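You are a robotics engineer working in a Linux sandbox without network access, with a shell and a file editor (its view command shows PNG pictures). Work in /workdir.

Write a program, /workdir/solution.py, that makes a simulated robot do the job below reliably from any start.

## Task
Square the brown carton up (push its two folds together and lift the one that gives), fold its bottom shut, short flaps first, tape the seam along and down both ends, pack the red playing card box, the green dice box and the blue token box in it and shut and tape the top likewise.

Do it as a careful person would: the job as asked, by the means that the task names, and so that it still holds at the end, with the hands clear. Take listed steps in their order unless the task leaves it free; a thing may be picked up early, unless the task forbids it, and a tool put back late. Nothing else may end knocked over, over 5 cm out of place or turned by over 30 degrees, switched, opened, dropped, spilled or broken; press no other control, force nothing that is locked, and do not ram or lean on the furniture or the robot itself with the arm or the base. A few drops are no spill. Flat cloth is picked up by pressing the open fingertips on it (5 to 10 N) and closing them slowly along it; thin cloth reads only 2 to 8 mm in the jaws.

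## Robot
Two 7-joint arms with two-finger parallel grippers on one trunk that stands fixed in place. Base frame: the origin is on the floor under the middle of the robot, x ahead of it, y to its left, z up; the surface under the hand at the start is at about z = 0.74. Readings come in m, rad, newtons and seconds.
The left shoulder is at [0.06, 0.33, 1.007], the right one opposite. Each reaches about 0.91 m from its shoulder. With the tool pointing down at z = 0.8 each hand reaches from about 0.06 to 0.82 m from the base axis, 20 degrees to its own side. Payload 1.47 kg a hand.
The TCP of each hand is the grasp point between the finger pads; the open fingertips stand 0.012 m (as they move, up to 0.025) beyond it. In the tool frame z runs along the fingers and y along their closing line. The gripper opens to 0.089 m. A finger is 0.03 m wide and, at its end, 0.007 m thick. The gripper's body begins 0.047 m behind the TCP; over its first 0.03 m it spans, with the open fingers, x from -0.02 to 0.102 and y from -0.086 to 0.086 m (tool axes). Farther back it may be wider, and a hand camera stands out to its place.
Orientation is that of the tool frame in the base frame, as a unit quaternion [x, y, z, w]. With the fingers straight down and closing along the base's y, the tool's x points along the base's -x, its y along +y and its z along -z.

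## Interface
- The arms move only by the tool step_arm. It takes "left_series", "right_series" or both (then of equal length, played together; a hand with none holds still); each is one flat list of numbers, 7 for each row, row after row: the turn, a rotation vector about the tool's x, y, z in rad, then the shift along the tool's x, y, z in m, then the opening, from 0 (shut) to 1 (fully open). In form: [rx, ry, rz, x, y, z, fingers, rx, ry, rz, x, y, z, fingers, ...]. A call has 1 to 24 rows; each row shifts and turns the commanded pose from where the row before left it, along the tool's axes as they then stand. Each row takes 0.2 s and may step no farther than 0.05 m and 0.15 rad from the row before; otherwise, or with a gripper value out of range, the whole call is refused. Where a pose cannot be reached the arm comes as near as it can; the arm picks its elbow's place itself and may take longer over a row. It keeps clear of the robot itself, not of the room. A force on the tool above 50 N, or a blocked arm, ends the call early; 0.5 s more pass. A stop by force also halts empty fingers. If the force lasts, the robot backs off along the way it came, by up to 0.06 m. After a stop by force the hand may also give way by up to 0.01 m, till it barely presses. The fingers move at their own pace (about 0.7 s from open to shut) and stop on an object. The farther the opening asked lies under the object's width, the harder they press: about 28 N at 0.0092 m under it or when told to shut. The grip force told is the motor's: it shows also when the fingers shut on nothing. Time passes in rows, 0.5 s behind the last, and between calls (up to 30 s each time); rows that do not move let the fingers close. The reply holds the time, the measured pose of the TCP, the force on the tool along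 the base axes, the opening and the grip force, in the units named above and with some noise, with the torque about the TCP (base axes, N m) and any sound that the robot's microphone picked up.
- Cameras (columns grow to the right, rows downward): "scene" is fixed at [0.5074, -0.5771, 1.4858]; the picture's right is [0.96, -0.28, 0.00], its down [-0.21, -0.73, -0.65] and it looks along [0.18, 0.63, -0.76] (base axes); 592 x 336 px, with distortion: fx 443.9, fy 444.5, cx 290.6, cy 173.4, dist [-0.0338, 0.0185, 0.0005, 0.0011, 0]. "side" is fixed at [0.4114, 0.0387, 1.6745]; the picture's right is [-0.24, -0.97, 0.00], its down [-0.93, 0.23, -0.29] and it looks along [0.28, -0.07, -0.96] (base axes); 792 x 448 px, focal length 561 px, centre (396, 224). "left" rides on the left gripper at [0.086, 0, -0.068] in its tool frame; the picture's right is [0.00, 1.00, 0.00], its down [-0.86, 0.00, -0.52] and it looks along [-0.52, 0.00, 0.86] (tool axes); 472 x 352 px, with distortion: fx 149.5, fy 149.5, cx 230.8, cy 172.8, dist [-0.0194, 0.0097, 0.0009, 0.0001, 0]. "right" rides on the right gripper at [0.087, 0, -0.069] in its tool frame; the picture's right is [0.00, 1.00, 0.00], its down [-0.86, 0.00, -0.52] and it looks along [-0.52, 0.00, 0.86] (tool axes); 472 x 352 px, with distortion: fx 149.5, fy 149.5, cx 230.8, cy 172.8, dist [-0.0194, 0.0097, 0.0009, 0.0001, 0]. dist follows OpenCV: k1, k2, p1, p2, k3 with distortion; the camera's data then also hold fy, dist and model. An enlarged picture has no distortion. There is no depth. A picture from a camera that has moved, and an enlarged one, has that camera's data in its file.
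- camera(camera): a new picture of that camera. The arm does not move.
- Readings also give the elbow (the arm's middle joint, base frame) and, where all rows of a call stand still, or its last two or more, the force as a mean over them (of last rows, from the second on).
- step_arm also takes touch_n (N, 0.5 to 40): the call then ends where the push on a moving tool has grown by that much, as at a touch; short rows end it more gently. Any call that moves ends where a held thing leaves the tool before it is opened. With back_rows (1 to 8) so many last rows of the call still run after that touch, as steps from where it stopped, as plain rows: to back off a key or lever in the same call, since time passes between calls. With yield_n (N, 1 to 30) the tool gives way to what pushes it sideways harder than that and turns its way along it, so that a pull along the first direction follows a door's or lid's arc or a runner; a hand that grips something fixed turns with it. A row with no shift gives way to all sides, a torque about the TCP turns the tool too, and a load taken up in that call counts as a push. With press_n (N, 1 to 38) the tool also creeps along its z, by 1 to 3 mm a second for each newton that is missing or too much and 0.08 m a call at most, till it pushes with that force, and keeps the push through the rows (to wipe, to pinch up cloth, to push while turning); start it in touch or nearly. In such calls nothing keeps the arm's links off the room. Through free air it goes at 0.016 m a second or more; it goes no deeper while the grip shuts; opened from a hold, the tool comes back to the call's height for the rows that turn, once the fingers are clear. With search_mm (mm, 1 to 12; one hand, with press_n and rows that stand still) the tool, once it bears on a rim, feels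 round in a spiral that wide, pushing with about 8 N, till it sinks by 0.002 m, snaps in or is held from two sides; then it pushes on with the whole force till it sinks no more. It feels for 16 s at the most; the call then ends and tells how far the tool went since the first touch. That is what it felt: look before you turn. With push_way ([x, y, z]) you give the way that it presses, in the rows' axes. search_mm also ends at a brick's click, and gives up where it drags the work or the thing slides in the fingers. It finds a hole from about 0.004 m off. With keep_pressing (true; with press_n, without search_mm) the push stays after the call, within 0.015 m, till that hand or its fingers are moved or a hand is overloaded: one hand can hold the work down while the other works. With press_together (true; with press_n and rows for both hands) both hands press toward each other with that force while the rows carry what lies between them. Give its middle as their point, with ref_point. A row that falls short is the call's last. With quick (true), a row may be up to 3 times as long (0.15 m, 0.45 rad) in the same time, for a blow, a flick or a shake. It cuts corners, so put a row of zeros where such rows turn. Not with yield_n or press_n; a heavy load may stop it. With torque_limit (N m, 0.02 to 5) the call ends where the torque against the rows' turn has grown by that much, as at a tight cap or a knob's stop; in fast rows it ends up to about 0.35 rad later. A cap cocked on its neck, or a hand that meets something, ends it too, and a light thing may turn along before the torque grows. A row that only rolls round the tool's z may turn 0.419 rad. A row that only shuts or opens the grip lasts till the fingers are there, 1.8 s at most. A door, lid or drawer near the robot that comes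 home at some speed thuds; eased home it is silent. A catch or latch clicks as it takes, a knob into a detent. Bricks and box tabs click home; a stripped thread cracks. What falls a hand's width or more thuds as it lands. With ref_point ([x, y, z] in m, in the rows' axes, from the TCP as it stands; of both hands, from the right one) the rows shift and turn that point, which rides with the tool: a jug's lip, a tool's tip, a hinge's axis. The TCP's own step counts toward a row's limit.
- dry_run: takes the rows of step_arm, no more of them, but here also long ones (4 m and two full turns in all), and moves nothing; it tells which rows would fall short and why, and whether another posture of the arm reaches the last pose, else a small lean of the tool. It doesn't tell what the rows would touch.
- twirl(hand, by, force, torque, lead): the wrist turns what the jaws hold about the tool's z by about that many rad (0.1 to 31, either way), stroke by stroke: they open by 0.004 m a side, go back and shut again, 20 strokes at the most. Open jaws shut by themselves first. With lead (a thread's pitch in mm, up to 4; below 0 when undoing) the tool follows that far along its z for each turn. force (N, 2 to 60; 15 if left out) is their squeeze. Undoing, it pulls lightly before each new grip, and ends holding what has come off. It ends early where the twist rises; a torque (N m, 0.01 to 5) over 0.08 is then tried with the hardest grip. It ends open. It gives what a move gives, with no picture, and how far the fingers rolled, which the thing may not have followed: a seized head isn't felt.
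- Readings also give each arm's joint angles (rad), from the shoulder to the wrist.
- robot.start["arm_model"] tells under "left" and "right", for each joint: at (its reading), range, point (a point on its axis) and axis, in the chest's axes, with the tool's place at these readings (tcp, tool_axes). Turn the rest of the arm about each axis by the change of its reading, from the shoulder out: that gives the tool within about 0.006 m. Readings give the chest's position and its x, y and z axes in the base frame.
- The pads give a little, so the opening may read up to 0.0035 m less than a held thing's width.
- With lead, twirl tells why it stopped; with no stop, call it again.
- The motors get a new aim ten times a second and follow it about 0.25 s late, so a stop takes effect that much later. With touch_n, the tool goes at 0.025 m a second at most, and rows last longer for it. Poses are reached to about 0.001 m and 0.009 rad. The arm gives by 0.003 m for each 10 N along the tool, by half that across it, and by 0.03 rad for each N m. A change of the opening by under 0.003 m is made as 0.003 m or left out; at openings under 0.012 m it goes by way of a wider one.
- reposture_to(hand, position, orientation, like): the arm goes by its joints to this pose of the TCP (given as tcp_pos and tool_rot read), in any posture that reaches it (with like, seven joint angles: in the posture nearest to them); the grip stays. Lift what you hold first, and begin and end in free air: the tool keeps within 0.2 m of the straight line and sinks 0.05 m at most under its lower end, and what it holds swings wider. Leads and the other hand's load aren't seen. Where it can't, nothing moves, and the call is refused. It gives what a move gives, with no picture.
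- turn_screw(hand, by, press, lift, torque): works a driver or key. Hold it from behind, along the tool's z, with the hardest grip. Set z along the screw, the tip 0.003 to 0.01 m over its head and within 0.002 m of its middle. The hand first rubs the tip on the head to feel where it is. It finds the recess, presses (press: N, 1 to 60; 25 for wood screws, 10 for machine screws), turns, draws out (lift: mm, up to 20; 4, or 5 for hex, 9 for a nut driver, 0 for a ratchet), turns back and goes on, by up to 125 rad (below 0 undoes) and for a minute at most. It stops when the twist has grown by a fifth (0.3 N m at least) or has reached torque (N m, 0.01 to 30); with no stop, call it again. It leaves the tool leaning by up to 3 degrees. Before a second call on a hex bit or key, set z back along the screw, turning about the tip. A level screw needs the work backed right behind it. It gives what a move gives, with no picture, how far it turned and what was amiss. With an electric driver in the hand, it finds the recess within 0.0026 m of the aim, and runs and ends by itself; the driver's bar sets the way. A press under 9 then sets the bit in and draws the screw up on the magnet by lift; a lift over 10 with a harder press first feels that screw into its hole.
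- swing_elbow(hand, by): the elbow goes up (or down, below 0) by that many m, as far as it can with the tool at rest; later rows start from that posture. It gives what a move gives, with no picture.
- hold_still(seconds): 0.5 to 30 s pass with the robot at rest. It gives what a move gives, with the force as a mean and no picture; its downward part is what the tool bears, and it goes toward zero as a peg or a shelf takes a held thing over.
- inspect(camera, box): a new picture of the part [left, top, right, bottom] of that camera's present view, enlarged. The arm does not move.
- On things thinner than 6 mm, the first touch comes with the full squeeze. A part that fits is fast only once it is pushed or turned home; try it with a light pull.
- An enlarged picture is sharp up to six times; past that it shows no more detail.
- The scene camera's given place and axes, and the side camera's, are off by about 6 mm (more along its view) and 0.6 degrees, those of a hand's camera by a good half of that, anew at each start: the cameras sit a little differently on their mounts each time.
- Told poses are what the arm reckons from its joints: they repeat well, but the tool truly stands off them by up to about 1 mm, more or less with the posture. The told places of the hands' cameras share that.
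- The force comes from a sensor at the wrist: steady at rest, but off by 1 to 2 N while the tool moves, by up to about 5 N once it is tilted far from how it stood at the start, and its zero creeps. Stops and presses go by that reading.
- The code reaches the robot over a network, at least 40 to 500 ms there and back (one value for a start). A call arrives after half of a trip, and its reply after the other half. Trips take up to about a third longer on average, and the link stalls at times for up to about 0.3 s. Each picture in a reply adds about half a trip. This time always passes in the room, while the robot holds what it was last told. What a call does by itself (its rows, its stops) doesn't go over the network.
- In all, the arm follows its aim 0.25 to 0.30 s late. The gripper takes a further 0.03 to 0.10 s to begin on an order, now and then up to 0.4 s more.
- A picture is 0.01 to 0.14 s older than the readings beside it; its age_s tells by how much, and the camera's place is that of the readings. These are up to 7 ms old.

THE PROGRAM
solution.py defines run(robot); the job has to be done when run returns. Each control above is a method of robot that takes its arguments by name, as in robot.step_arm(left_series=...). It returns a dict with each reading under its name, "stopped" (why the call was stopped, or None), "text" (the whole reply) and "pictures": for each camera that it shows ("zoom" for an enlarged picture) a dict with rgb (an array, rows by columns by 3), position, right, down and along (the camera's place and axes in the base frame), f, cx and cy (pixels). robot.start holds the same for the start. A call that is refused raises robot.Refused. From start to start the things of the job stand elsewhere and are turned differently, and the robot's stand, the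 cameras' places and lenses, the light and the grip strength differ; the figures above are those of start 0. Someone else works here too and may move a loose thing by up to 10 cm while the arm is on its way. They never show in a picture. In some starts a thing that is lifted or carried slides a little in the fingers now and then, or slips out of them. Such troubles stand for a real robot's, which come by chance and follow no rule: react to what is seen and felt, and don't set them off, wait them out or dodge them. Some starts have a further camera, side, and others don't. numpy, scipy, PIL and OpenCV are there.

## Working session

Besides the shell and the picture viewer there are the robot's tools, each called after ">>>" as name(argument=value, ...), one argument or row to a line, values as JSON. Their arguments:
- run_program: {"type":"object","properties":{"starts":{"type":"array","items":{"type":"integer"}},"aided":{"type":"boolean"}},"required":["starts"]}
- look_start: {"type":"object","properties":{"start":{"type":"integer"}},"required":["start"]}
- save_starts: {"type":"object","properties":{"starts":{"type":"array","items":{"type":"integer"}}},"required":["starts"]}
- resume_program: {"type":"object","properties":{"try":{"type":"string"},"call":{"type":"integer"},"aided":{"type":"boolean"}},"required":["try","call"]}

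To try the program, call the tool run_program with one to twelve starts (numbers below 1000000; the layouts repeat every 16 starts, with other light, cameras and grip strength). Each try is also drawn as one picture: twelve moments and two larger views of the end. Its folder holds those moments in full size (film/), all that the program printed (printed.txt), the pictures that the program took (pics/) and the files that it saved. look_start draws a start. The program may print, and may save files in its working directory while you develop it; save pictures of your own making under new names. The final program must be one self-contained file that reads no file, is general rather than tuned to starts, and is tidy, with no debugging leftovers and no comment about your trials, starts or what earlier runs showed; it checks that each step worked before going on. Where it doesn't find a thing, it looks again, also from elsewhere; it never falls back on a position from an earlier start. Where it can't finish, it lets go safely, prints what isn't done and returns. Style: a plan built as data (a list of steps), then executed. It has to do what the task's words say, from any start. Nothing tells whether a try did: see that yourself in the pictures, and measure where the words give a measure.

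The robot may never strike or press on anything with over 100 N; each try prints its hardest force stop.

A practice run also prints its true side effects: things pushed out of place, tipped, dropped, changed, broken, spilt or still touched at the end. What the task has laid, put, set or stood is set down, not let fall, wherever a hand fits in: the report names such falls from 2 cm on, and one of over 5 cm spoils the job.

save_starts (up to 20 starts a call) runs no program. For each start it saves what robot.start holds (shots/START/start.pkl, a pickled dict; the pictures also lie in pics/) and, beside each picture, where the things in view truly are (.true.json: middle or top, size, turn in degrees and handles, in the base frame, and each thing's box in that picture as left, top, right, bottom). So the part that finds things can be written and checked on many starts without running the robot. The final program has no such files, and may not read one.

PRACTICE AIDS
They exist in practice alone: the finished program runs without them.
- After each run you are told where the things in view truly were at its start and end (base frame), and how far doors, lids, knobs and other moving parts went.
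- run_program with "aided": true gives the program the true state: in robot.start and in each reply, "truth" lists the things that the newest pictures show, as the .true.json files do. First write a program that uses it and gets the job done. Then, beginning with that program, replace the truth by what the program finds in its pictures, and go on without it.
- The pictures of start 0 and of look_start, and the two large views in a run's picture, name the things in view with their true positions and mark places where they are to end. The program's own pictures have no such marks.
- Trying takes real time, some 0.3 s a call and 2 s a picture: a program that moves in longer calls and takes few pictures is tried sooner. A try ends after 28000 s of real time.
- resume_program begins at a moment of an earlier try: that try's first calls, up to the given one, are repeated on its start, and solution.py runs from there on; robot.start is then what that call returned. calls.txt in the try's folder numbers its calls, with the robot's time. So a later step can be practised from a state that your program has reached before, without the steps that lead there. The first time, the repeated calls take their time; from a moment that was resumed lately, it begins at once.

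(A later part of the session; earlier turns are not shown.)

```bash
cd /workdir; cat src/f_paths.py; cat src/z_plan.py; cat dev/harness.py
```

```text
# ---------------------------------------------------------------------------- poses at the carton

def series(pairs):
    """Pairs of poses, one after the other, as a list for each hand."""
    return {hand: [pair[hand] for pair in pairs] for hand in HANDS}


def raised(pair, by):
    return {hand: pose.moved(by * Z) for hand, pose in pair.items()}


def over_end(place, hand, tilt):
    """A hand that leans out over its end of the carton, its camera on the right."""
    return leaning(SIDE[hand] * place.along, tilt, place.along)


def beside(place, height):
    """Both hands open above the carton's ends, their cameras looking at it."""
    return {"left": Pose(place.at(-0.17, -0.04, height), leaning(-place.along, 15, heading(35)), 1.0),
            "right": Pose(place.at(0.15, 0, height), leaning(place.along, 15), 1.0)}


def fingering(arm, point, gap):
    """Shut fingertips on top of a point, the hand leaning toward its shoulder as far as reach demands."""
    back = (arm.shoulder - point) * (1, 1, 0)
    tilt = np.interp(np.linalg.norm(back), (0.55, 0.7, 0.86), (0, 18, 50))
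    return touching(point, Z, leaning(unit(back), tilt, SIDE[arm.hand] * np.cross(Z, back)), 0.0, gap)


def on_flat(rig, flat, spots, gap):
    points = {hand: flat.at(along, 0, np.interp(along, (-0.17, -0.03), (0.007, 0.012))) for hand, along in zip(HANDS, spots)}
    return {hand: fingering(rig.arms[hand], point, gap) for hand, point in points.items()}


def at_fold(base, hand, along, height, tilt):
    """The inner corner of the shut fingertips at a point, measured from the middle of the wall that lies on the table."""
    rot = leaning(SIDE[hand] * base.along, tilt)
    return Pose(base.at(along, 0, height) - rot @ (-0.015, 0, tip_length(0)), rot, 0.0)


def on_folds(base, square, gaps):
    """The left hand behind the fold that stays and the right hand on the one that rises, with the walls opened to an angle."""
    tilt, (left, right) = np.interp(square, (45, 90), (5, 27)), np.broadcast_to(gaps, 2)
    rise = max(WIDTH * sin(square) + np.interp(square, (30, 90, 120), (0.0015, -0.0015, 0.0015)), 0.006)
    fold = LENGTH / 2 + WIDTH * cos(square)
    return {"left": at_fold(base, "left", -LENGTH / 2 - 1.2 * left, 0.033 * sin(tilt) - 0.0008, tilt),
            "right": at_fold(base, "right", fold + 0.9 * right, rise, np.interp(square, (22, 75), (8, 0)))}


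def clamping(place, height, rolled, hold, gap, grip=0.35):
    """Both hands on the carton's ends, `hold` (toward the robot, up) off its middle, its top rolled away by an angle.

    The right hand turns the carton with its spread fingers; one corner of the left fingertips is the pivot.
    """
    spin = turn_matrix(-np.radians(rolled) * place.along)
    middle = place.at(height=height) + spin @ (hold[1] * Z - hold[0] * place.across)
    wrist = spin @ (Z * cos(45) - place.across * sin(45))
    rots = {"left": leaning(-place.along, 42, heading(place.yaw + 130)),
            "right": tool_axes(-place.along * cos(51) - wrist * sin(51), -wrist)}
    return {hand: touching(middle + side * END * place.along, side * place.along, rots[hand], grip * (hand == "right"), gap)
            for hand, side in SIDE.items()}


def on_flap(hinge, out, fold, reach, rot, gap, face=1):
    """Shut fingertips on the outer face (or the inner one, -1) of a flap that is folded in by an angle."""
    if fold * face < 0:  # it leans toward the fingers and meets them with its edge
        fold, reach, gap = 0, reach - 1.2 * FLAP * (1 - cos(fold)), gap + FLAP * abs(sin(fold))
    return touching(hinge + reach * (Z * cos(fold) - out * sin(fold)), face * (out * cos(fold) + Z * sin(fold)),
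                    rot, 0.0, BOARD / 2 + gap)


def on_short_flaps(place, stance, folds, gap=0.0, reach=0.04):
    return {hand: on_flap(place.at(side * (END - BOARD / 2), 0, MIDDLE[stance] + SHORT_HINGE), side * place.along,
                          fold, reach, over_end(place, hand, np.interp(fold, (130, 178), (20, 3.5))), gap)
            for (hand, side), fold in zip(SIDE.items(), np.broadcast_to(folds, 2))}


def on_long_flaps(place, stance, folds, gap=0.0, reach=0.04, face=1, tilt=32):
    """The left hand on the near flap and the right hand on the far one."""
    return {hand: on_flap(place.at(0.018 * side, side * (FLANK - BOARD / 2), MIDDLE[stance] + LONG_HINGE), side * place.across,
                          fold, reach, over_end(place, hand, tilt), gap, face)
            for (hand, side), fold in zip(SIDE.items(), np.broadcast_to(folds, 2))}


def on_lid(place, stance, along, across, bearing, tilt, grip, gap):
    """The left hand's fingertips on the shut flaps, the wrist tilted to the left and turned to the far side by a bearing."""
    rot = leaning(heading(place.yaw + 180 - bearing), tilt, Z)
    return touching(place.at(along, across, MIDDLE[stance] + LID), Z, rot, grip, gap)


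def on_gun(place, lift=0.0, grip=0.55):
    """The right hand on the handle of the lying gun, tilted so that the handle's tail bears against its body."""
    return Pose(place.at(-0.055, GUN_HANDLE[1], GUN_MIDDLE + 0.0025 + lift), leaning(-place.along, 46, place.along), grip)


def carrying(held, origin, axes):
    """The hand's pose that gives a held thing an origin and axes."""
    rot = axes @ held.rot.T
    return Pose(origin - rot @ held.pos, rot, held.grip)


def taping(place, stance, held, along, height, lean, facing=0.0, push=0.0):
    """The right hand with the gun's roller at a point over the lid, the handle leaning the way it goes, to the left.

    The pose allows for the arm's give under a push on a surface that faces up (0), right (90) or left (-90).
    """
    nose = -Z * cos(lean) + place.along * sin(lean)
    axes = np.column_stack([nose, np.cross(nose, place.across), -place.across])
    force = -push * (Z * cos(facing) + place.along * sin(facing))
    swing = place.along * cos(lean - 10) + Z * sin(lean - 10)
    give = force * (0.0008, 0.0008, 0.0004) + 0.0012 * swing * (swing @ force)
    return carrying(held, place.at(along, 0, MIDDLE[stance] + LID + height) + give - axes @ GUN_ROLLER, axes)


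GUN_GRASP = on_gun(Place(0, 0, 0))
GUN_HELD = Pose((TABLE * Z - GUN_GRASP.pos) @ GUN_GRASP.rot, GUN_GRASP.rot.T, 0.0)
GUN_POINTS = edge_points([block._replace(rings=None) for block in gun_blocks()], 0.015) @ GUN_HELD.rot.T + GUN_HELD.pos


def gun_way(gun, carton, around):
    """From the gun's place to beside the carton, as low as the blocks around allow.

    The hand rolls half round on the way, which turns the gun nose down.
    """
    start, ready = on_gun(gun), taping(carton.shifted(END + 0.135, 0, -42), "upright", GUN_HELD, 0, 0, 5)
    lean = turn_vector(ready.rot @ turn_matrix(np.pi * Z) @ start.rot.T)
    way = []
    for share in np.linspace(0, 1, 9):
        rot = turn_matrix(share * lean) @ start.rot @ turn_matrix(-share * np.pi * Z)
        pose = Pose(start.pos + share * (ready.pos - start.pos), rot, 0.0)
        points = GUN_POINTS @ pose.rot.T + pose.pos
        lift = TABLE + 0.06 - points[:, 2].min()
        while lift < 0.25 and min(clearance(points + lift * Z, around), hand_room(pose.moved(lift * Z), around)) < 0.03:
            lift += 0.02
        way.append(pose.moved(lift * Z))
    return way


def on_tail(place, side, raised_by, tilt, grip=0.0):
    """The hand on the tail of the gun's handle, raised by an angle about the nose; `side` is -1 for a tipped gun."""
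    tail = turn_matrix(np.radians(raised_by) * place.across) @ (-0.277 * place.along + 0.026 * Z)
    rot = leaning(-place.along, tilt, side * place.along)
    return Pose(place.at(0.152, side * GUN_HANDLE[1], 0.004) + tail - 0.01 * rot[:, 2], rot, grip)


class Grasp(NamedTuple):
    """How a hand holds a box of some size."""
    hand: str
    size: tuple
    turn: float         # of the line that the fingers close along, against the box
    tilt: float         # of the hand about that line
    offset: float       # from the box's middle
    turn_inside: float  # of that line against the carton

    def pose(self, place, lift=0.0, margin=0.0):
        """The hand at a box that stands `lift` above the table, with a margin between each finger and the box."""
        place = place.shifted(turn=self.turn)
        grip = min((self.size[int(self.turn) // 90 % 2] + 2 * margin) / FULL_OPENING, 1.0)
        rot = leaning(place.across, self.tilt)
        tips = place.at(0, self.offset, lift + max(self.size[2] - 0.016, 0.005 + 0.015 * abs(sin(self.tilt))))
        return Pose(tips - rot[:, 2] * tip_length(0.63), rot, grip)


FLAPS_HOLD = (0.0, -0.04, -90, 35)   # along, across, bearing and tilt of the left hand: on both short flaps,
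SEAM_HOLD = (-0.06, 0.0, 0, 36)      # on both long ones,
SIDE_HOLD = (-0.062, 0.061, 25, 50)  # and out of the gun's way


# ---------------------------------------------------------------------------- the plan

def take_hands_clear(bench):
    bench.rig.rise(FREE_AIR)


class Step(NamedTuple):
    title: str
    action: object
    arguments: tuple = ()


PLAN = [
    Step("find the carton", find_carton),
    Step("find the tape gun, the boxes and the free room", find_the_rest),
    Step("clear a place to work", clear_work_place),
    Step("slide the carton clear", make_room),
    Step("square the carton", square),
    Step("stand it bottom up", roll, ("on flaps",)),
    Step("fold the bottom's short flaps", fold_short_flaps),
    Step("fold the bottom's long flaps", fold_long_flaps),
    Step("take the tape gun", take_gun),
    Step("tape the bottom", tape),
    Step("put the gun back", return_gun),
    Step("look the bottom over", look_over),
    Step("lay the carton on its side", roll, ("lying",)),
    Step("stand it upright", roll, ("upright",)),
    Step("spread the top's long flaps", spread_flaps),
    Step("pack the red playing card box", pack, ("red",)),
    Step("pack the green dice box", pack, ("green",)),
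    Step("pack the blue token box", pack, ("blue",)),
    Step("fold the top's short flaps", fold_short_flaps),
    Step("fold the top's long flaps", fold_long_flaps),
    Step("take the tape gun again", take_gun),
    Step("tape the top", tape),
    Step("put the gun back for good", return_gun),
    Step("look the top over", look_over),
    Step("take the hands clear", take_hands_clear),
]
ATTEMPTS = 6


def let_go(bench):
    """Takes the hands off the work: the tape gun first, while the left hand still steadies the carton."""
    rig = bench.rig
    for hands in (["right"], ["left"]) if rig.holding["right"] == "gun" else (HANDS,):
        with suppress(*rig.troubles):
            rig.back_off(hands)


def empty_hands(bench):
    for name in filter(None, list(bench.rig.holding.values())):
        if name in BOXES:
            return_box(bench, name)
        else:
            return_gun(bench)


def restore(bench):
    """Brings the standing carton back to the work place if it has got far from it."""
    if bench.stance != "lying":
        goal = work_place(bench)
        if bench.carton.distance(goal) > 0.04 or abs(bench.carton.yaw - goal.yaw) > 12:
            empty_hands(bench)
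            roll(bench, bench.stance)


def perform(bench, step):
    """Tries a step a few times, each time from what is then to be seen. True if it worked."""
    for bench.attempt in range(ATTEMPTS):
        try:
            if bench.attempt % 2:
                restore(bench)
            step.action(bench, *step.arguments)
            return True
        except bench.rig.troubles as trouble:
            print(f"{step.title}: {trouble}")
            let_go(bench)
    return False


def run(robot):
    bench = Bench(Rig(robot))
    for index, step in enumerate(PLAN):
        if not perform(bench, step):
            perform(bench, Step("put down what the hands hold", empty_hands))
            print("Not done: " + "; ".join(step.title for step in PLAN[index:]))
            return
    print("The carton is packed and taped.")
import pickle, os, sys, time, glob, traceback
np.set_printoptions(precision=4, suppress=True, linewidth=170)
TRUTH={}; SEEN={}; COUNT=[0]; VIEWS=[]; BENCH=[None]; LOG=open('log.txt','w'); BRIEF=[]
def log(*a): print(COUNT[0],*a,file=LOG); LOG.flush()
def _note(r):
    for t in r.get('truth') or []:
        k=t['name'].replace('brown carton ',''); TRUTH[k]=t; SEEN[k]=COUNT[0]
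_call=Rig.call
def _where():
    fs=[f for f in traceback.extract_stack() if f.name not in('_where','_call2','play','move','call','<module>','shift','grip','run','perform','<lambda>','<listcomp>','_picture2','picture','wrapped') and f.filename==_call.__code__.co_filename]
    return '>'.join(f.name for f in fs[:3])+''
def _call2(s,name,**a):
    try: r=_call(s,name,**a)
    except s.robot.Refused as e: log('REFUSED',name,str(e)[:200]); COUNT[0]+=int(CFG.get('refcount',0)); raise
    COUNT[0]+=1; _note(r)
    if name not in('inspect','camera'):
        extra=[l for l in r['text'].split('\n') if not l.startswith(('t:','left_','right_','chest','left joints','right joints','stops so far'))]
        hs=[h for h in HANDS if h+'_series' in a or a.get('hand')==h]
        log('t%.0f'%r['t'],_where(),*['%s F%s w%.1f/%.0f e%.1f sw%.0f q%s'%(h[0].upper(),np.round(s.force(h),1),1e3*s.width(h),r[h+'_grasp_force'],1e3*np.linalg.norm(s.measured(h).pos-s.aim[h].pos),s.arms[h].swivel(s.joints(h)),np.round(s.joints(h)[4:],1)) for h in hs],('TEXT '+' | '.join(extra)[:260]) if extra else '')
    return r
Rig.call=_call2
_picture=Rig.picture
def _picture2(s,hand,*a,**k):
    v=_picture(s,hand,*a,**k); v.pose=s.measured(hand); v.hand=hand; VIEWS.append(v); del VIEWS[:-8]; return v
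Rig.picture=_picture2
def plain(o):
    if isinstance(o,(Pose,Place,Block,Fit,Grasp)): return ('@',type(o).__name__,[plain(x) for x in o])
    if isinstance(o,(Rig,Bench,Arm,View)): return ('@@',type(o).__name__,{k:plain(v) for k,v in o.__dict__.items() if k not in('robot','tones','unhidden','obstacles','troubles')})
    if isinstance(o,dict): return {k:plain(v) for k,v in o.items() if k not in('pictures','truth')}
    if isinstance(o,list) or type(o) is tuple and any(isinstance(x,Place) for x in o): return [plain(v) for v in o]
    return o
def rich(o):
    if isinstance(o,tuple) and len(o)==3 and isinstance(o[0],str) and o[0]=='@': return None if o[1]=='Grasp' and len(o[2])<6 else globals()[o[1]](*[rich(x) for x in o[2]])
    if isinstance(o,tuple) and len(o)==3 and isinstance(o[0],str) and o[0]=='@@':
        x=object.__new__(globals()[o[1]]); x.__dict__.update(rich(o[2])); return x
    if isinstance(o,dict): return {k:rich(v) for k,v in o.items()}
    if isinstance(o,list): return [rich(v) for v in o]
    return o
def fresh(n=2): return {k:t for k,t in TRUTH.items() if SEEN[k]>COUNT[0]-n}
def keep(tag,views,**more):
    b=BENCH[0]
    pickle.dump(plain(dict(tag=tag,views=list(views),truth=fresh(len(views)),T=fresh(len(views)),bench={k:v for k,v in b.__dict__.items() if k!='rig'},**more)),open('shot_%04d_%s.pkl'%(COUNT[0],tag),'wb'))
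exec(open('/workdir/dev/truth.py').read())
_fit=Bench.fit_carton
def _fit2(s,views,reach,turn,choices):
    t=time.process_time(); f=_fit(s,views,reach,turn,choices); keep('carton',views,args=[reach,turn,choices],fit=f)
    log('FIT',s.stance,'n%d'%len(views),'at',np.round(f.place,3),'sup %.2f'%f.support,dict(zip(choices,np.round(f.angles).astype(int).tolist())),carton_error(fresh(len(views)),s,f),'%.1fs'%(time.process_time()-t)); return f
Bench.fit_carton=_fit2
_sight=Bench.sight
def _sight2(s,name,*a,**k):
    r=_sight(s,name,*a,**k); keep(name,VIEWS[-1:]); T=fresh(1).get(NAMES[name])
    log('SIGHT',name,r,'tipped'*bool(s.tipped.get(name)),np.round(s.places[name],3),'err',err(s.places[name],Place(*T['centre'][:2],T['yaw']),360 if name=='gun' else 180) if T else '?'); return r
Bench.sight=_sight2
def _sig(r): return np.r_[r['t']/100,r['left_tcp_pos'],r['right_tcp_pos']]
def run(robot):
    first=0; t0=time.time()
    if robot.start['t']>0.5:
        fs=glob.glob('/workdir/dev/st/*.st'); f=min(fs,key=lambda f:(round(np.linalg.norm(np.array(os.path.basename(f)[:-3].split('_'),float)-_sig(robot.start)),3),-os.path.getmtime(f)))
        f='/workdir/runs/'+CFG['state']+'.st' if 'state' in CFG else f
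        bench,first,COUNT[0],tr=pickle.load(open(f,'rb')); bench=rich(bench); bench.rig.robot=robot; bench.rig.troubles=(Failure,robot.Refused); bench.packed=list(bench.packed); bench.rig.__dict__.setdefault('lost',set()); bench.__dict__.setdefault('home',bench.places.get('gun')); bench.rig.reading.update(robot.start); TRUTH.update(tr); SEEN.update(dict.fromkeys(tr,-9))
        log('resumed',os.path.basename(f),_sig(robot.start))
        for o,n in((bench,Bench(bench.rig)),):
            for k,v in n.__dict__.items(): o.__dict__.setdefault(k,v)
        bench.rig.obstacles=partial(bench.blocks,'carton','leaflet')
    else: bench=Bench(Rig(robot))
    BENCH[0]=bench; _note(robot.start)
    globals()['ATTEMPTS']=int(CFG.get('tries',ATTEMPTS))
    try:
        if 'before' in globals(): before(bench)
        for i in range(first,len(PLAN)+1):
            pickle.dump((plain(bench),i,COUNT[0],TRUTH),open('/workdir/dev/st/'+'_'.join('%.4f'%x for x in _sig(bench.rig.reading))+'.st','wb'))
            pickle.dump((plain(bench),i,COUNT[0],TRUTH),open('%d.st'%i,'wb'))
            BRIEF.append('%d@%d'%(i,COUNT[0]))
            if i>=int(CFG.get('stop',len(PLAN))): break
            log('=====',i,PLAN[i].title)
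            if not perform(bench,PLAN[i]): print('GAVE UP',i,PLAN[i].title); break
        if 'after' in globals(): after(bench)
    except Exception: print('CRASH',repr(sys.exc_info()[1])[:200],*['%s:%d'%(f.name,f.lineno) for f in traceback.extract_tb(sys.exc_info()[2])])
    print(' '.join(BRIEF),'t %.0f real %.0f'%(bench.rig.reading['t'],time.time()-t0))
_inhand=Bench.in_hand
def _inhand2(s,hand,grasped,*a):
    name=s.rig.holding[hand]; r=None
    try: r=_inhand(s,hand,grasped,*a); return r
    finally:
        p=s.rig.measured(hand); keep('held'+name,VIEWS[-1:],grasped=grasped); T=fresh(1).get(NAMES[name])
        if r is not None:
            c=p.pos+p.rot@(r.pos+r.rot@((GUN_MIDDLE if name=='gun' else BOXES[name][2]/2)*Z))
            log('HELD',name,'slip',np.round(1e3*(grasped.rot@r.pos+grasped.pos-TABLE*Z),1),np.round(np.degrees(turn_vector(grasped.rot@r.rot)),1),'err',np.round(1e3*(c-T['centre']),1) if T else '?')
Bench.in_hand=_inhand2

_cg=choose_grasp
def choose_grasp(b,c):
    r=_cg(b,c); log('GRASP',c,'%.1f'%r[0],r[1] and '%s %s way %d tilt %d off %.3f in %d'%r[1]); return r

_letgo=let_go
def let_go(b):
    log('TROUBLE',repr(sys.exc_info()[1]),'<'.join('%s:%d'%(f.name,f.lineno) for f in traceback.extract_tb(sys.exc_info()[2])[:0:-1])); _letgo(b)
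_ct=seam_is_taped
def seam_is_taped(b):
    r=_ct(b); keep('tape',VIEWS[-2:]); log('SEAM',r); return r
_me=mount_errors
def mount_errors(shots,outline):
    r=_me(shots,outline); keep('mount',[s[2] for s in shots],fits=[s[3] for s in shots]); log('MOUNT',*[np.round(1e3*r[h],1) for h in HANDS]); return r
_si=shows_inside
def shows_inside(b,c):
    r=_si(b,c); keep('inside'+c,VIEWS[-1:]); T=fresh(1).get(NAMES[c]); log('INSIDE',c,r,np.round(b.carton.local(b.places[c].at()),3),'true',T and np.round(b.carton.local(T['centre']),3)); return r
```

```bash
cd /workdir/runs; ls | tail -30; ls 078_start92 078_start92/film; cat 078_start92/printed.txt; head -5 078_start92/calls.txt; sed -n 112,122p 078_start90/calls.txt | cut -c1-250; ls 078_start92/pics | wc -l
```

```text
071_start71
071_start73
071_start75
071_start76
071_start78
071_start79
072_start78
073_start78
074_start78
075_start80
075_start81
075_start82
075_start83
075_start84
075_start85
075_start86
075_start87
076_start39
077_start34
078_start88
078_start89
078_start90
078_start91
078_start92
078_start93
078_start94
078_start95
079_start90
080_start90
081_start90
078_start92:
calls.txt
film
film.png
pics
printed.txt
solution.py

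078_start92/film:
00_0s.png
01_44s.png
02_81s.png
03_119s.png
04_170s.png
05_241s.png
06_350s.png
07_489s.png
08_680s.png
09_797s.png
10_934s.png
11_1041s.png
square the carton: a hand meets something beside the folds
tape the bottom: the tape gun has slid in the fingers
tape the bottom: the tape gun has slid in the fingers
put the gun back: the tape gun is not between the fingers
The carton is packed and taped.
1 1.3 s step_arm
2 6.8 s step_arm
3 10.7 s step_arm
4 10.9 s inspect
5 11.2 s inspect
112 209.9 s inspect
113 211.4 s step_arm
114 211.4 s inspect
115 215.4 s step_arm
116 216.6 s step_arm
117 219.2 s step_arm
118 223.6 s step_arm
119 224.4 s step_arm
120 226.3 s step_arm
121 227.0 s inspect
122 228.0 s inspect
290
```

```bash
cd /workdir; cat src/g_bench.py; cat src/d_survey.py
```

```text
# ---------------------------------------------------------------------------- what is known of the table

WALLS, NEAR, RIGHT, FAR, LEFT = range(5)  # the carton's angles: between its walls, and the folds of its upper flaps
NEAREST = Place(0.2, -0.25, 0)            # the robot's stand keeps the table from coming nearer than this


class Bench:
    """Where the things are and what state the carton is in, kept up to date by looking."""

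    def __init__(self, rig):
        self.rig = rig
        self.places = {}
        self.front = NEAREST     # the table's front edge, heading into the table
        self.leftmost = None     # how far to the left along that edge the table is known to go
        self.stance = "lying"
        self.angles = np.array([2.0, 0, 0, 0, 0])
        self.lower = 0           # the fold of the lower flaps
        self.doubts = []         # other states that the carton may be in
        self.packed = []         # the boxes that are done
        self.tipped = {}         # for a thing that has fallen, whether it lies on another side
        self.home = None         # the place that the gun was taken from
        self.grasp = None        # of the box that was picked up last
        self.attempt = 0         # how often the present step has been tried before
        rig.obstacles = partial(self.blocks, "carton", "leaflet")

    @property
    def carton(self):
        return self.places["carton"]

    @carton.setter
    def carton(self, place):
        for name in self.packed:
            box = self.places[name]
            self.places[name] = place.shifted(*self.carton.local(box.at())[:2], box.yaw - self.carton.yaw)
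        self.places["carton"] = place

    @property
    def state(self):
        return self.carton, self.stance, self.angles.copy(), self.lower

    @state.setter
    def state(self, state):
        self.carton, self.stance, self.angles[:], self.lower = state

    @property
    def taped(self):
        """Only tape holds the upper long flaps flat."""
        return self.angles[NEAR] == self.angles[FAR] == 90

    @property
    def top(self):
        """The height of the carton's highest point."""
        return edge_points(self.blocks("carton"), 0.03)[:, 2].max() - TABLE

    def floor(self, name, place):
        """The height of what a thing rests on at a place: the table, the carton's bottom or a box packed before it."""
        along, across, _ = abs(self.carton.local(place.at()))
        if self.stance != "upright" or along > END or across > FLANK:
            return 0.0
        earlier = self.blocks(*itertools.takewhile(lambda other: other != name, self.packed))
        return max([block.centre[2] + block.half[2] - TABLE for block in earlier
                    if block.gap(place.at(height=block.centre[2] - TABLE)) < 0.01], default=BOARD)

    def shape_at(self, name, place, tipped):
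        return gun_blocks(tipped) if name == "gun" else box_blocks(box_size(name, tipped), self.floor(name, place))

    def shape(self, name):
        if name == "carton":
            return carton_blocks(self.stance, self.angles[0], self.angles[1:], self.lower)
        return leaflet_blocks() if name == "leaflet" else self.shape_at(name, self.places[name], self.tipped.get(name))

    def sides(self, name):
        """Whether a thing may be lying as it should, and whether tipped."""
        return (False, True) if name in self.rig.lost else (False,)

    def blocks(self, *names):
        return [block for name in names if name in self.places for block in stood(self.shape(name), self.places[name])]

    def others(self, *names):
        return self.blocks(*(name for name in self.places if name not in names))

    def overviews(self):
        """Pictures of the whole table from high up, each time with two more from elsewhere."""
        views = []
        self.rig.rise(0.35)
        for x, left, right in ((0.47, 0.04, -0.55), (0.56, 0.14, -0.38), (0.40, -0.06, -0.66)):
            ways = {hand: [Pose(np.array([x, y, TABLE + 0.37]), tool_axes(-Z, -SIDE[hand] * Y), 1.0)]
                    for hand, y in zip(HANDS, (left, right)) if not self.rig.holding[hand]}
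            self.rig.approach(**ways)
            views += [self.rig.picture(hand) for hand in ways]
            yield views

    def sight(self, name, hand, reaches=(0.025, 0.15)):
        """Looks for the gun or a box near its known place, from where the hand is. True if it is there."""
        for reach in reaches:
            known, found = self.places[name], []
            views = [self.rig.picture(hand, edge_points(self.blocks(name), 0.02), reach + 0.02).without_print(known.at())]
            views[0].in_the_way += self.blocks("carton")[:8]
            for tipped in self.sides(name):
                look = look_of(name, tipped, self.floor(name, known))
                place, contrast = spot(views, look, known, reach, self.blocks(*{"gun", "red"} - {name, *self.packed}))
                outline = Outline(partial(self.shape_at, name, place, tipped), spacing=0.005)
                fit = outline.refine(views, outline.search(views, place, 0.018, 12 if name == "gun" else 90, 0.003, 4))
                if contrast > 0.2 and fit.support > 0.55:
                    found.append((fit.support - 0.05 * tipped, fit.place, tipped))
            if found:
                _, self.places[name], self.tipped[name] = max(found)
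                return True
        return False

    def glance_around(self):
        """Notes where the gun and the boxes on the table now lie, as far as the hands see them from where they are."""
        for name in ("gun", *BOXES):
            if name not in self.packed:
                self.sight(name, self.nearest_hand(self.places[name]))

    def nearest_hand(self, place):
        empty = [hand for hand in HANDS if not self.rig.holding[hand]]
        return min(empty, key=lambda hand: abs(self.rig.aim[hand].pos[1] - place.y))

    def in_hand(self, hand, grasped, least_support=0.4):
        """How the thing in a hand hangs, as a pose in the tool's axes; `grasped` is the hand at the thing lying at the origin."""
        name, pose = self.rig.holding[hand], self.rig.measured(hand)
        rot = grasped.rot @ pose.rot.T
        shape = self.shape_at(name, Place(0, 0, 0), self.tipped.get(name))
        points = (edge_points(stood(shape, Place(0, 0, 0)), 0.02) - grasped.pos) @ rot + pose.pos
        views = [self.rig.picture(hand, points, 0.02).without_print(pose.pos).placed(rot, grasped.pos - rot @ pose.pos)]

        def hanging(droop, sunk):
            pivot, spin = grasped.pos - TABLE * Z, turn_matrix(np.radians(droop) * grasped.rot[:, 1])
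            return spin, pivot - spin @ pivot - 0.001 * sunk * Z

        outline = Outline(lambda *slip: [block.placed(*hanging(*slip)) for block in shape], (0, 0), 0.004)
        shapes = list(itertools.product(range(-12, 13, 4), range(-3, 10, 3)))
        fit = outline.refine(views, outline.search(views, Place(0, 0, 0), 0.015, 0, 0.003, shapes=shapes))
        if fit.support < least_support:
            raise Failure(f"the {TITLES[name]} is not in the hand as it should be")
        spin, shift = hanging(*fit.angles)
        return Pose((fit.place.world(shift) - grasped.pos) @ grasped.rot, grasped.rot.T @ fit.place.axes @ spin, pose.grip)

    def pick_out(self, name, views):
        """Takes a closer look at the two likeliest places of a thing in some overviews. True if it is at one of them."""
        off_the_table = stood([Block(-0.42 * X, (0.4, 1.0, 0.05))], self.front)
        known, ruled_out = dict(self.places), off_the_table + self.blocks(*{"gun"} - {name})
        for _ in range(2):
            spots = [spot(views, look_of(name, tipped), Place(0.55, -0.25, 0), 0.65, ruled_out) for tipped in self.sides(name)]
            place = self.places[name] = max(spots, key=itemgetter(1))[0]
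            ruled_out += self.blocks(name)
            if self.sight(name, self.nearest_hand(place), (0.025,)):
                return True
        self.places = known
        return False

    def seek(self, names):
        """Looks all over the table for the gun or for boxes."""
        missing = names
        for views in self.overviews():
            missing = [name for name in missing if not self.pick_out(name, views)]
            if not missing:
                return views
        raise Failure("not found: " + ", ".join(TITLES[name] for name in missing))

    def fit_carton(self, views, reach, turn, choices):
        """Matches the carton with pictures. The angles that have choices are measured, the others kept."""
        def build(*free):
            angles = self.angles.copy()
            angles[list(choices)] = free
            strip = tape_blocks(self.stance) if self.taped else []
            return carton_blocks(self.stance, angles[0], angles[1:], self.lower) + strip

        coarse, fine = (Outline(build, self.angles[list(choices)], spacing) for spacing in (0.014, 0.008))
        place = self.carton if reach < 0.03 else coarse.search(views, self.carton, reach, turn, 0.008, 5)
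        shapes = [(angle, *coarse.angles[1:]) for angle in choices.get(WALLS, ())]
        place = coarse.search(views, place, 0.02 + 0.001 * len(shapes), 12, shapes=shapes)
        if choices:
            coarse.angles = coarse.bend(views, place, dict(enumerate(choices.values())))
            place = coarse.search(views, place, 0.008, 3, 0.002, 1.5)
            coarse.angles = coarse.bend(views, place, dict(enumerate(choices.values())))
        return fine.refine(views, place, coarse.angles)

    def likeliest(self, hands, choices, reach, turn):
        """Of the states that the carton may be in, the one that new pictures bear out best, after how well they do."""
        states = (*self.doubts, self.state)
        views = [self.rig.picture(hand, edge_points(self.blocks("carton"), 0.03), reach) for hand in hands]
        found = []
        for self.state in states:
            fit = self.fit_carton(views, reach, turn, choices)
            self.carton, self.angles[list(choices)] = fit.place, fit.angles
            found.append((fit.support, self.state))
        self.state = states[-1]
        return max(found, key=itemgetter(0))

    def sight_carton(self, hands=HANDS, choices=None, around=(0.13, 40)):
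        """Looks for the carton from where the hands are: at its known place and, unless it is plainly there, around it."""
        look, known = partial(self.likeliest, hands, choices or {}), self.state
        support, state = look(0.02, 12)
        if support < 0.6:
            self.state = look(*around)[1]
            support, state = max((support, state), look(0.02, 12), key=itemgetter(0))
        seen = support > 0.46
        self.state, self.doubts = (state, []) if seen else (known, self.doubts)
        return seen

    def stand_by(self, hands=HANDS, rise=0.0):
        """Takes hands to their places above the carton's ends."""
        height = max(self.top, 0.12) + 0.08 + rise
        poses = beside(self.carton._replace(yaw=np.clip(self.carton.yaw, -115, -70)), height)
        self.rig.rise(height - 0.03, hands)
        self.rig.approach(**{hand: [self.rig.arms[hand].within_reach(poses[hand])] for hand in hands})

    def step_aside(self, working):
        """Lifts both hands over the flaps and takes the idle one out of the way."""
        idle = HANDS[working == "left"]
        self.rig.rise(0.24)
        aside = np.array([0.45, -0.48 * SIDE[idle] - 0.12, TABLE + 0.33])
        self.rig.approach(**{idle: [Pose(aside, tool_axes(-Z, -SIDE[idle] * Y), 1.0)]})

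    def view_carton(self, hands=HANDS, choices=None):
        """Measures the carton from above its ends, if need be from higher up and farther around."""
        for rise, around in ((0.0, (0.13, 40)), (0.12, (0.2, 60))):
            self.stand_by(hands, rise)
            if self.sight_carton(hands, choices, around):
                return self.carton
        raise Failure("the carton is not to be seen as it should stand")

    def confirm(self, name, hands=HANDS):
        """A last look before touching a thing."""
        before = self.places[name]
        seen = self.sight_carton(hands) if name == "carton" else self.sight(name, hands[0])
        after = self.places[name]
        if not seen or before.distance(after) > 0.008 or abs(wrap(after.yaw - before.yaw, 90)) > 6:
            raise Failure(f"the {TITLES[name]} is not where it was")
        self.places[name] = before


# ---------------------------------------------------------------------------- the view from above

CELL = 0.004
REDNESS, BROWNNESS = np.array([0, 1, -1]), np.array([0, 1, 1])


class Look(NamedTuple):
    """How a thing looks from above: the hues that it has, how much of them at least, its height, its patches and its symmetry."""
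    hues: tuple
    contrast: float
    height: float
    patches: tuple
    period: float


HUES = {"carton": ([-REDNESS], 0.25), "gun": ([REDNESS, (0, 2, 0)], 0.6), "red": ([REDNESS, (0, 2, 0)], 0.65),
        "green": ([-REDNESS, (0, -1.5, 0)], 0.55), "blue": ([(0, -0.4, -1), (0, 0, -1.4)], 0.45)}
FLAT_LOOK = Look(*HUES["carton"], 0.01, [(0, 0, 0.17, 0.114)], 180)
GUN_PATCHES = {False: [(*GUN_HANDLE[:2], 0.064, 0.0105), (*GUN_ROLL[:2], 0.031, 0.031)],
               True: [(-0.095, -GUN_HANDLE[1], 0.058, 0.0105), (0.037, -0.031, 0.022, 0.009)]}


def look_of(name, tipped, floor=0.0):
    if name == "gun":
        return Look(*HUES[name], 0.045, GUN_PATCHES[tipped], 360)
    length, width, height = box_size(name, tipped)
    return Look(*HUES[name], floor + 0.6 * height, [(0, 0, length / 2, width / 2)], 180)


def level_grid(place, reach, height):
    offsets = np.arange(-round(reach / CELL), round(reach / CELL) + 1) * CELL
    return place.at(height=height) + offsets[:, None, None] * place.along + offsets[None, :, None] * place.across


def hue_map(view, grid, hues, blocks=()):
    """The least of some hues over a grid of points, and where the view shows the grid, away from some blocks."""
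    seen = view.shows(grid, [block._replace(half=np.add(block.half, 0.012)) for block in blocks])
    tones = view.tones_at(grid)
    cast = np.median(tones[seen] @ REDNESS) if seen.any() else 0  # neither wood nor grey has a redness of its own
    return np.float32(((tones - cast * REDNESS / 2) @ np.transpose(hues)).min(-1) * seen), np.float32(seen)


def standing_out(maps, inside, around):
    """For each point of some hue maps, by how much a patch there exceeds its surroundings, as far as both are seen."""
    kernels = [np.float32(part / part.sum()) for part in (inside, around)]
    total, count = 0, 0
    for values, seen in maps:
        (inner, inner_seen), (outer, outer_seen) = (
            [cv2.filter2D(image, -1, kernel, borderType=cv2.BORDER_CONSTANT) for image in (values, seen)] for kernel in kernels)
        weight = np.minimum(inner_seen, outer_seen) ** 2
        total = total + weight * (inner / (inner_seen + 1e-3) - outer / (outer_seen + 1e-3))
        count = count + weight
    return np.maximum(total / np.maximum(count, 0.8), 0)


def spot(views, look, guess, reach, blocks=()):
    """The place within reach of a guess where all of a thing's patches stand out best, and by what share of its contrast."""
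    size = max(np.hypot(abs(x) + a, abs(y) + b) for x, y, a, b in look.patches) + 0.02
    grid = level_grid(guess._replace(yaw=0), reach + size, look.height)
    maps = [hue_map(view, grid, look.hues, blocks) for view in views]
    maps = [(np.clip(values / look.contrast, 0, 1), seen) for values, seen in maps]
    within = np.linalg.norm(grid - guess.at(height=look.height), axis=-1) < reach + 0.02
    best = (0, guess)
    for yaw in np.arange(0, look.period, 10):
        local = Place(0, 0, yaw).local(level_grid(Place(0, 0, 0), size, 0))
        outside = np.array([np.maximum(abs(local[..., 0] - x) - a, abs(local[..., 1] - y) - b) for x, y, a, b in look.patches])
        around = (outside.min(0) > 0.003) & (outside.min(0) < 0.02)
        scores = np.prod([standing_out(maps, part < 0, around) for part in outside], 0) ** (1 / len(outside)) * within
        if scores.max() > best[0]:
            best = scores.max(), Place(*grid.reshape(-1, 3)[scores.argmax(), :2], yaw)
    return best[::-1]


def border(views, start, reach, span, slide, rise):
    """The middle of the clearest straight border ahead of a place at which wood begins (rise 1) or ends (rise -1)."""
    best = (-np.inf, start)
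    ahead, aside = np.arange(0, reach, CELL), np.arange(-span / 2 - slide, span / 2 + slide, 2 * CELL)
    for turn in np.arange(-24, 25, 2):
        place = start.shifted(turn=turn)
        grid = place.at() + ahead[:, None, None] * place.along + aside[None, :, None] * place.across
        total, count = 0, 0
        for values, seen in (hue_map(view, grid, [BROWNNESS]) for view in views):
            both = seen[4:] * seen[:-4]
            total = total + np.clip(rise * (values[4:] - values[:-4]), -0.4, 0.4) * both
            count = count + both
        scores = uniform_filter(total / np.maximum(count, 1), (3, int(span / 2 / CELL)), mode="constant")
        row, column = np.unravel_index(scores.argmax(), scores.shape)
        best = max(best, (scores.max(), place.shifted(ahead[row + 2], aside[column])))
    return best[::-1]
```

View /workdir/runs/078_start92/film.png

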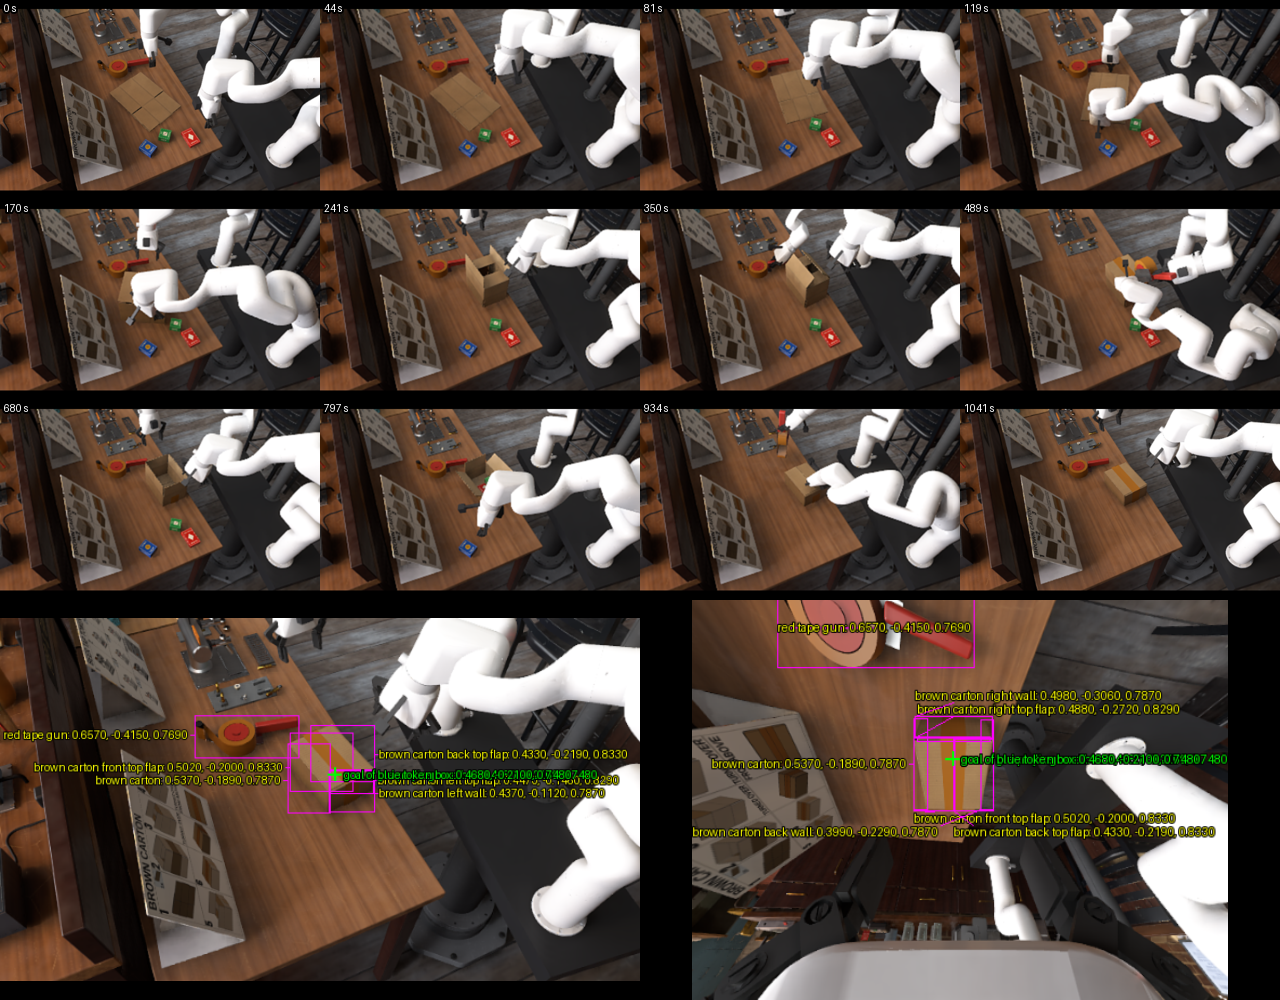

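```bash
cd /workdir/runs; ls 078_start92/pics | grep png | tr '\n' ' '; cat ../dev/mont.py; awk '{printf "%s:%s:%s ", $1,$2,substr($4,1,3)}' 078_start92/calls.txt | cut -c1300-4500
```

```text
000_left.png 000_right.png 000_scene.png 000_side.png 005_zoom.png 006_zoom.png 009_zoom.png 010_zoom.png 012_zoom.png 013_zoom.png 016_zoom.png 017_zoom.png 021_zoom.png 022_zoom.png 023_zoom.png 025_zoom.png 026_zoom.png 027_zoom.png 031_zoom.png 032_zoom.png 034_zoom.png 035_zoom.png 044_zoom.png 045_zoom.png 048_zoom.png 049_zoom.png 056_zoom.png 057_zoom.png 058_zoom.png 060_zoom.png 061_zoom.png 062_zoom.png 063_zoom.png 064_zoom.png 067_zoom.png 068_zoom.png 070_zoom.png 071_zoom.png 079_zoom.png 080_zoom.png 083_zoom.png 084_zoom.png 111_zoom.png 112_zoom.png 113_zoom.png 115_zoom.png 116_zoom.png 117_zoom.png 118_zoom.png 120_zoom.png 121_zoom.png 127_zoom.png 128_zoom.png 142_zoom.png 143_zoom.png 146_zoom.png 147_zoom.png 156_zoom.png 157_zoom.png 160_zoom.png 161_zoom.png 169_zoom.png 170_zoom.png 176_zoom.png 178_zoom.png 188_zoom.png 189_zoom.png 190_zoom.png 197_zoom.png 203_zoom.png 212_zoom.png 214_zoom.png 224_zoom.png 225_zoom.png 226_zoom.png 233_zoom.png 240_zoom.png 248_zoom.png 250_zoom.png 260_zoom.png 261_zoom.png 266_zoom.png 310_zoom.png 311_zoom.png 318_zoom.png 319_zoom.png 322_zoom.png 340_zoom.png 346_zoom.png 347_zoom.png 348_zoom.png 349_zoom.png 351_zoom.png 352_zoom.png 355_zoom.png 356_zoom.png 367_zoom.png 368_zoom.png 370_zoom.png 371_zoom.png 374_zoom.png 375_zoom.png 386_zoom.png 387_zoom.png 390_zoom.png 391_zoom.png 398_zoom.png 399_zoom.png 402_zoom.png 407_zoom.png 415_zoom.png 416_zoom.png 423_zoom.png 428_zoom.png 432_zoom.png 438_zoom.png 439_zoom.png 445_zoom.png 450_zoom.png 454_zoom.png 460_zoom.png 461_zoom.png 467_zoom.png 469_zoom.png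 470_zoom.png 479_zoom.png 480_zoom.png 482_zoom.png 483_zoom.png 491_zoom.png 492_zoom.png 494_zoom.png 499_zoom.png 501_zoom.png 510_zoom.png 511_zoom.png 515_zoom.png 556_zoom.png 557_zoom.png 562_zoom.png 568_zoom.png 573_zoom.png 574_zoom.png 575_zoom.png 576_zoom.png import sys,glob
from PIL import Image
def mont(fs,cols=2,out='/workdir/m.png',scale=1.0):
    ims=[Image.open(f).convert('RGB') for f in fs]
    ims=[i.resize((int(i.width*scale),int(i.height*scale)),Image.LANCZOS) for i in ims]
    w=max(i.width for i in ims);h=max(i.height for i in ims)
    rows=(len(ims)+cols-1)//cols
    W=Image.new('RGB',(w*cols,h*rows))
    for k,i in enumerate(ims): W.paste(i,((k%cols)*w,(k//cols)*h))
    W.save(out)
if __name__=='__main__':
    cols=int(sys.argv[1]);scale=float(sys.argv[2]);mont(sys.argv[3:],cols,scale=scale)
ste 106:190.9:ste 107:192.2:ste 108:197.7:ste 109:198.7:ste 110:200.2:ste 111:202.2:ste 112:204.7:ste 113:205.8:ste 114:207.7:ste 115:207.8:ins 116:208.1:ins 117:213.9:ste 118:214.1:ins 119:214.6:ins 120:221.4:ste 121:223.2:ste 122:228.8:ste 123:232.1:ste 124:234.2:ste 125:235.5:ste 126:240.4:ste 127:240.6:ins 128:240.8:ins 129:244.3:ste 130:244.5:ins 131:244.8:ins 132:251.1:ste 133:252.8:ste 134:257.6:ste 135:259.7:ste 136:260.8:ste 137:265.5:ste 138:265.7:ins 139:266.0:ins 140:268.7:ste 141:273.7:rep 142:275.4:ste 143:277.1:ste 144:277.2:ins 145:279.0:ste 146:279.2:ins 147:283.3:ste 148:284.6:ste 149:287.4:ste 150:292.9:ste 151:293.8:ste 152:296.0:rep 153:297.8:ste 154:299.5:ste 155:299.7:ins 156:300.2:ins 157:300.7:ins 158:302.5:ste 159:303.8:rep 160:305.8:ste 161:311.5:ste 162:312.5:ste 163:312.9:ins 164:318.7:ste 165:320.4:ste 166:322.1:ste 167:323.2:ste 168:325.3:ste 169:325.5:ins 170:327.8:ste 171:331.5:ste 172:332.4:ste 173:333.8:ste 174:339.1:rep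 175:340.8:ste 176:342.4:ste 177:342.6:ins 178:344.5:ste 179:344.6:ins 180:348.8:ste 181:350.1:ste 182:352.8:ste 183:358.4:ste 184:359.4:ste 185:361.4:rep 186:363.2:ste 187:364.9:ste 188:365.1:ins 189:365.6:ins 190:366.1:ins 191:367.7:ste 192:369.3:rep 193:371.3:ste 194:376.8:ste 195:377.7:ste 196:377.9:ins 197:383.8:ste 198:385.5:ste 199:387.2:ste 200:388.6:ste 201:390.9:ste 202:391.0:ins 203:394.1:ste 204:397.9:ste 205:399.6:ste 206:400.9:ste 207:405.7:rep 208:407.4:ste 209:409.0:ste 210:409.2:ins 211:410.9:ste 212:411.0:ins 213:415.1:ste 214:416.4:ste 215:419.3:ste 216:425.2:ste 217:426.1:ste 218:428.2:rep 219:429.9:ste 220:431.6:ste 221:431.8:ins 222:432.3:ins 223:433.9:ste 224:436.8:rep 225:438.6:ste 226:438.8:ins 227:440.6:ste 228:444.2:ste 229:445.1:ste 230:446.6:ste 231:447.9:ste 232:450.4:ste 233:452.6:ste 234:454.6:ste 235:456.6:ste 236:457.9:ste 237:459.0:ste 238:460.3:ste 239:461.6:ste 240:462.9:ste 241:464.8:ste 242:466.7:ste 243:469.2:ste 244:471.3:ste 245:472.6:ste 246:473.9:ste 247:476.4:ste 248:478.6:ste 249:481.1:ste 250:484.0:ste 251:486.9:ste 252:489.4:ste 253:490.7:ste 254:491.9:ste 255:493.0:ste 256:494.7:ste 257:496.0:ste 258:497.7:ste 259:499.4:ste 260:501.1:ste 261:503.2:ste 262:504.6:ste 263:505.7:ste 264:511.2:ste 265:513.5:ste 266:518.2:ste 267:518.4:ins 268:519.1:ins 269:520.7:ste 270:522.2:rep 271:524.3:ste 272:529.7:ste 273:531.0:ste 274:533.5:ste 275:534.3:ins 276:535.6:ins 277:540.7:ste 278:543.6:ste 279:543.8:ins 280:547.0:ste 281:554.1:ste 282:555.6:ste 283:561.9:ste 284:565.4:ste 285:568.3:ste 286:574.0:ste 287:577.4:ste 288:583.0:ste 289:588.5:ste 290:589.8:ste 291:594.3:ste 292:596.0:ste 293:597.9:ste 294:600.2:ste 295:600.4:ins 296:603.5:ste 297:607.3:rep 298:609.4:ste 299:613.3:ste 300:613.5:ins 301:613.7:ins 302:614.4:ins 303:614.7:ins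 304:616.5:ste 305:616.6:ins 306:616.9:ins 307:620.8:ste 308:621.9:ste 309:622.1:ins 310:622.4:ins 311:624.8:ste 312:626.9:ste 313:628.2:ste 314:633.7:ste 315:634.8:ste 316:636.3:ste 317:637.6:ste 318:639.9:ste 319:641.7:ste 320:641.9:ins 321:642.2:ins 322:647.6:ste 323:647.8:ins 324:648.0:ins 325:651.9:ste 326:653.0:ste 327:653.2:ins 328:653.4:ins 329:655.8:ste 330:657.9:ste 331:659.2:ste 332:664.7:ste 333:665.6:ste 334:6
```

```bash
cd /workdir/runs/078_start92/pics; python /workdir/dev/mont.py 4 0.72 176_zoom.png 190_zoom.png 197_zoom.png 203_zoom.png 212_zoom.png 226_zoom.png 233_zoom.png 240_zoom.png 248_zoom.png 261_zoom.png 311_zoom.png 318_zoom.png 319_zoom.png 322_zoom.png 340_zoom.png 499_zoom.png
```

```text
(no output)
```

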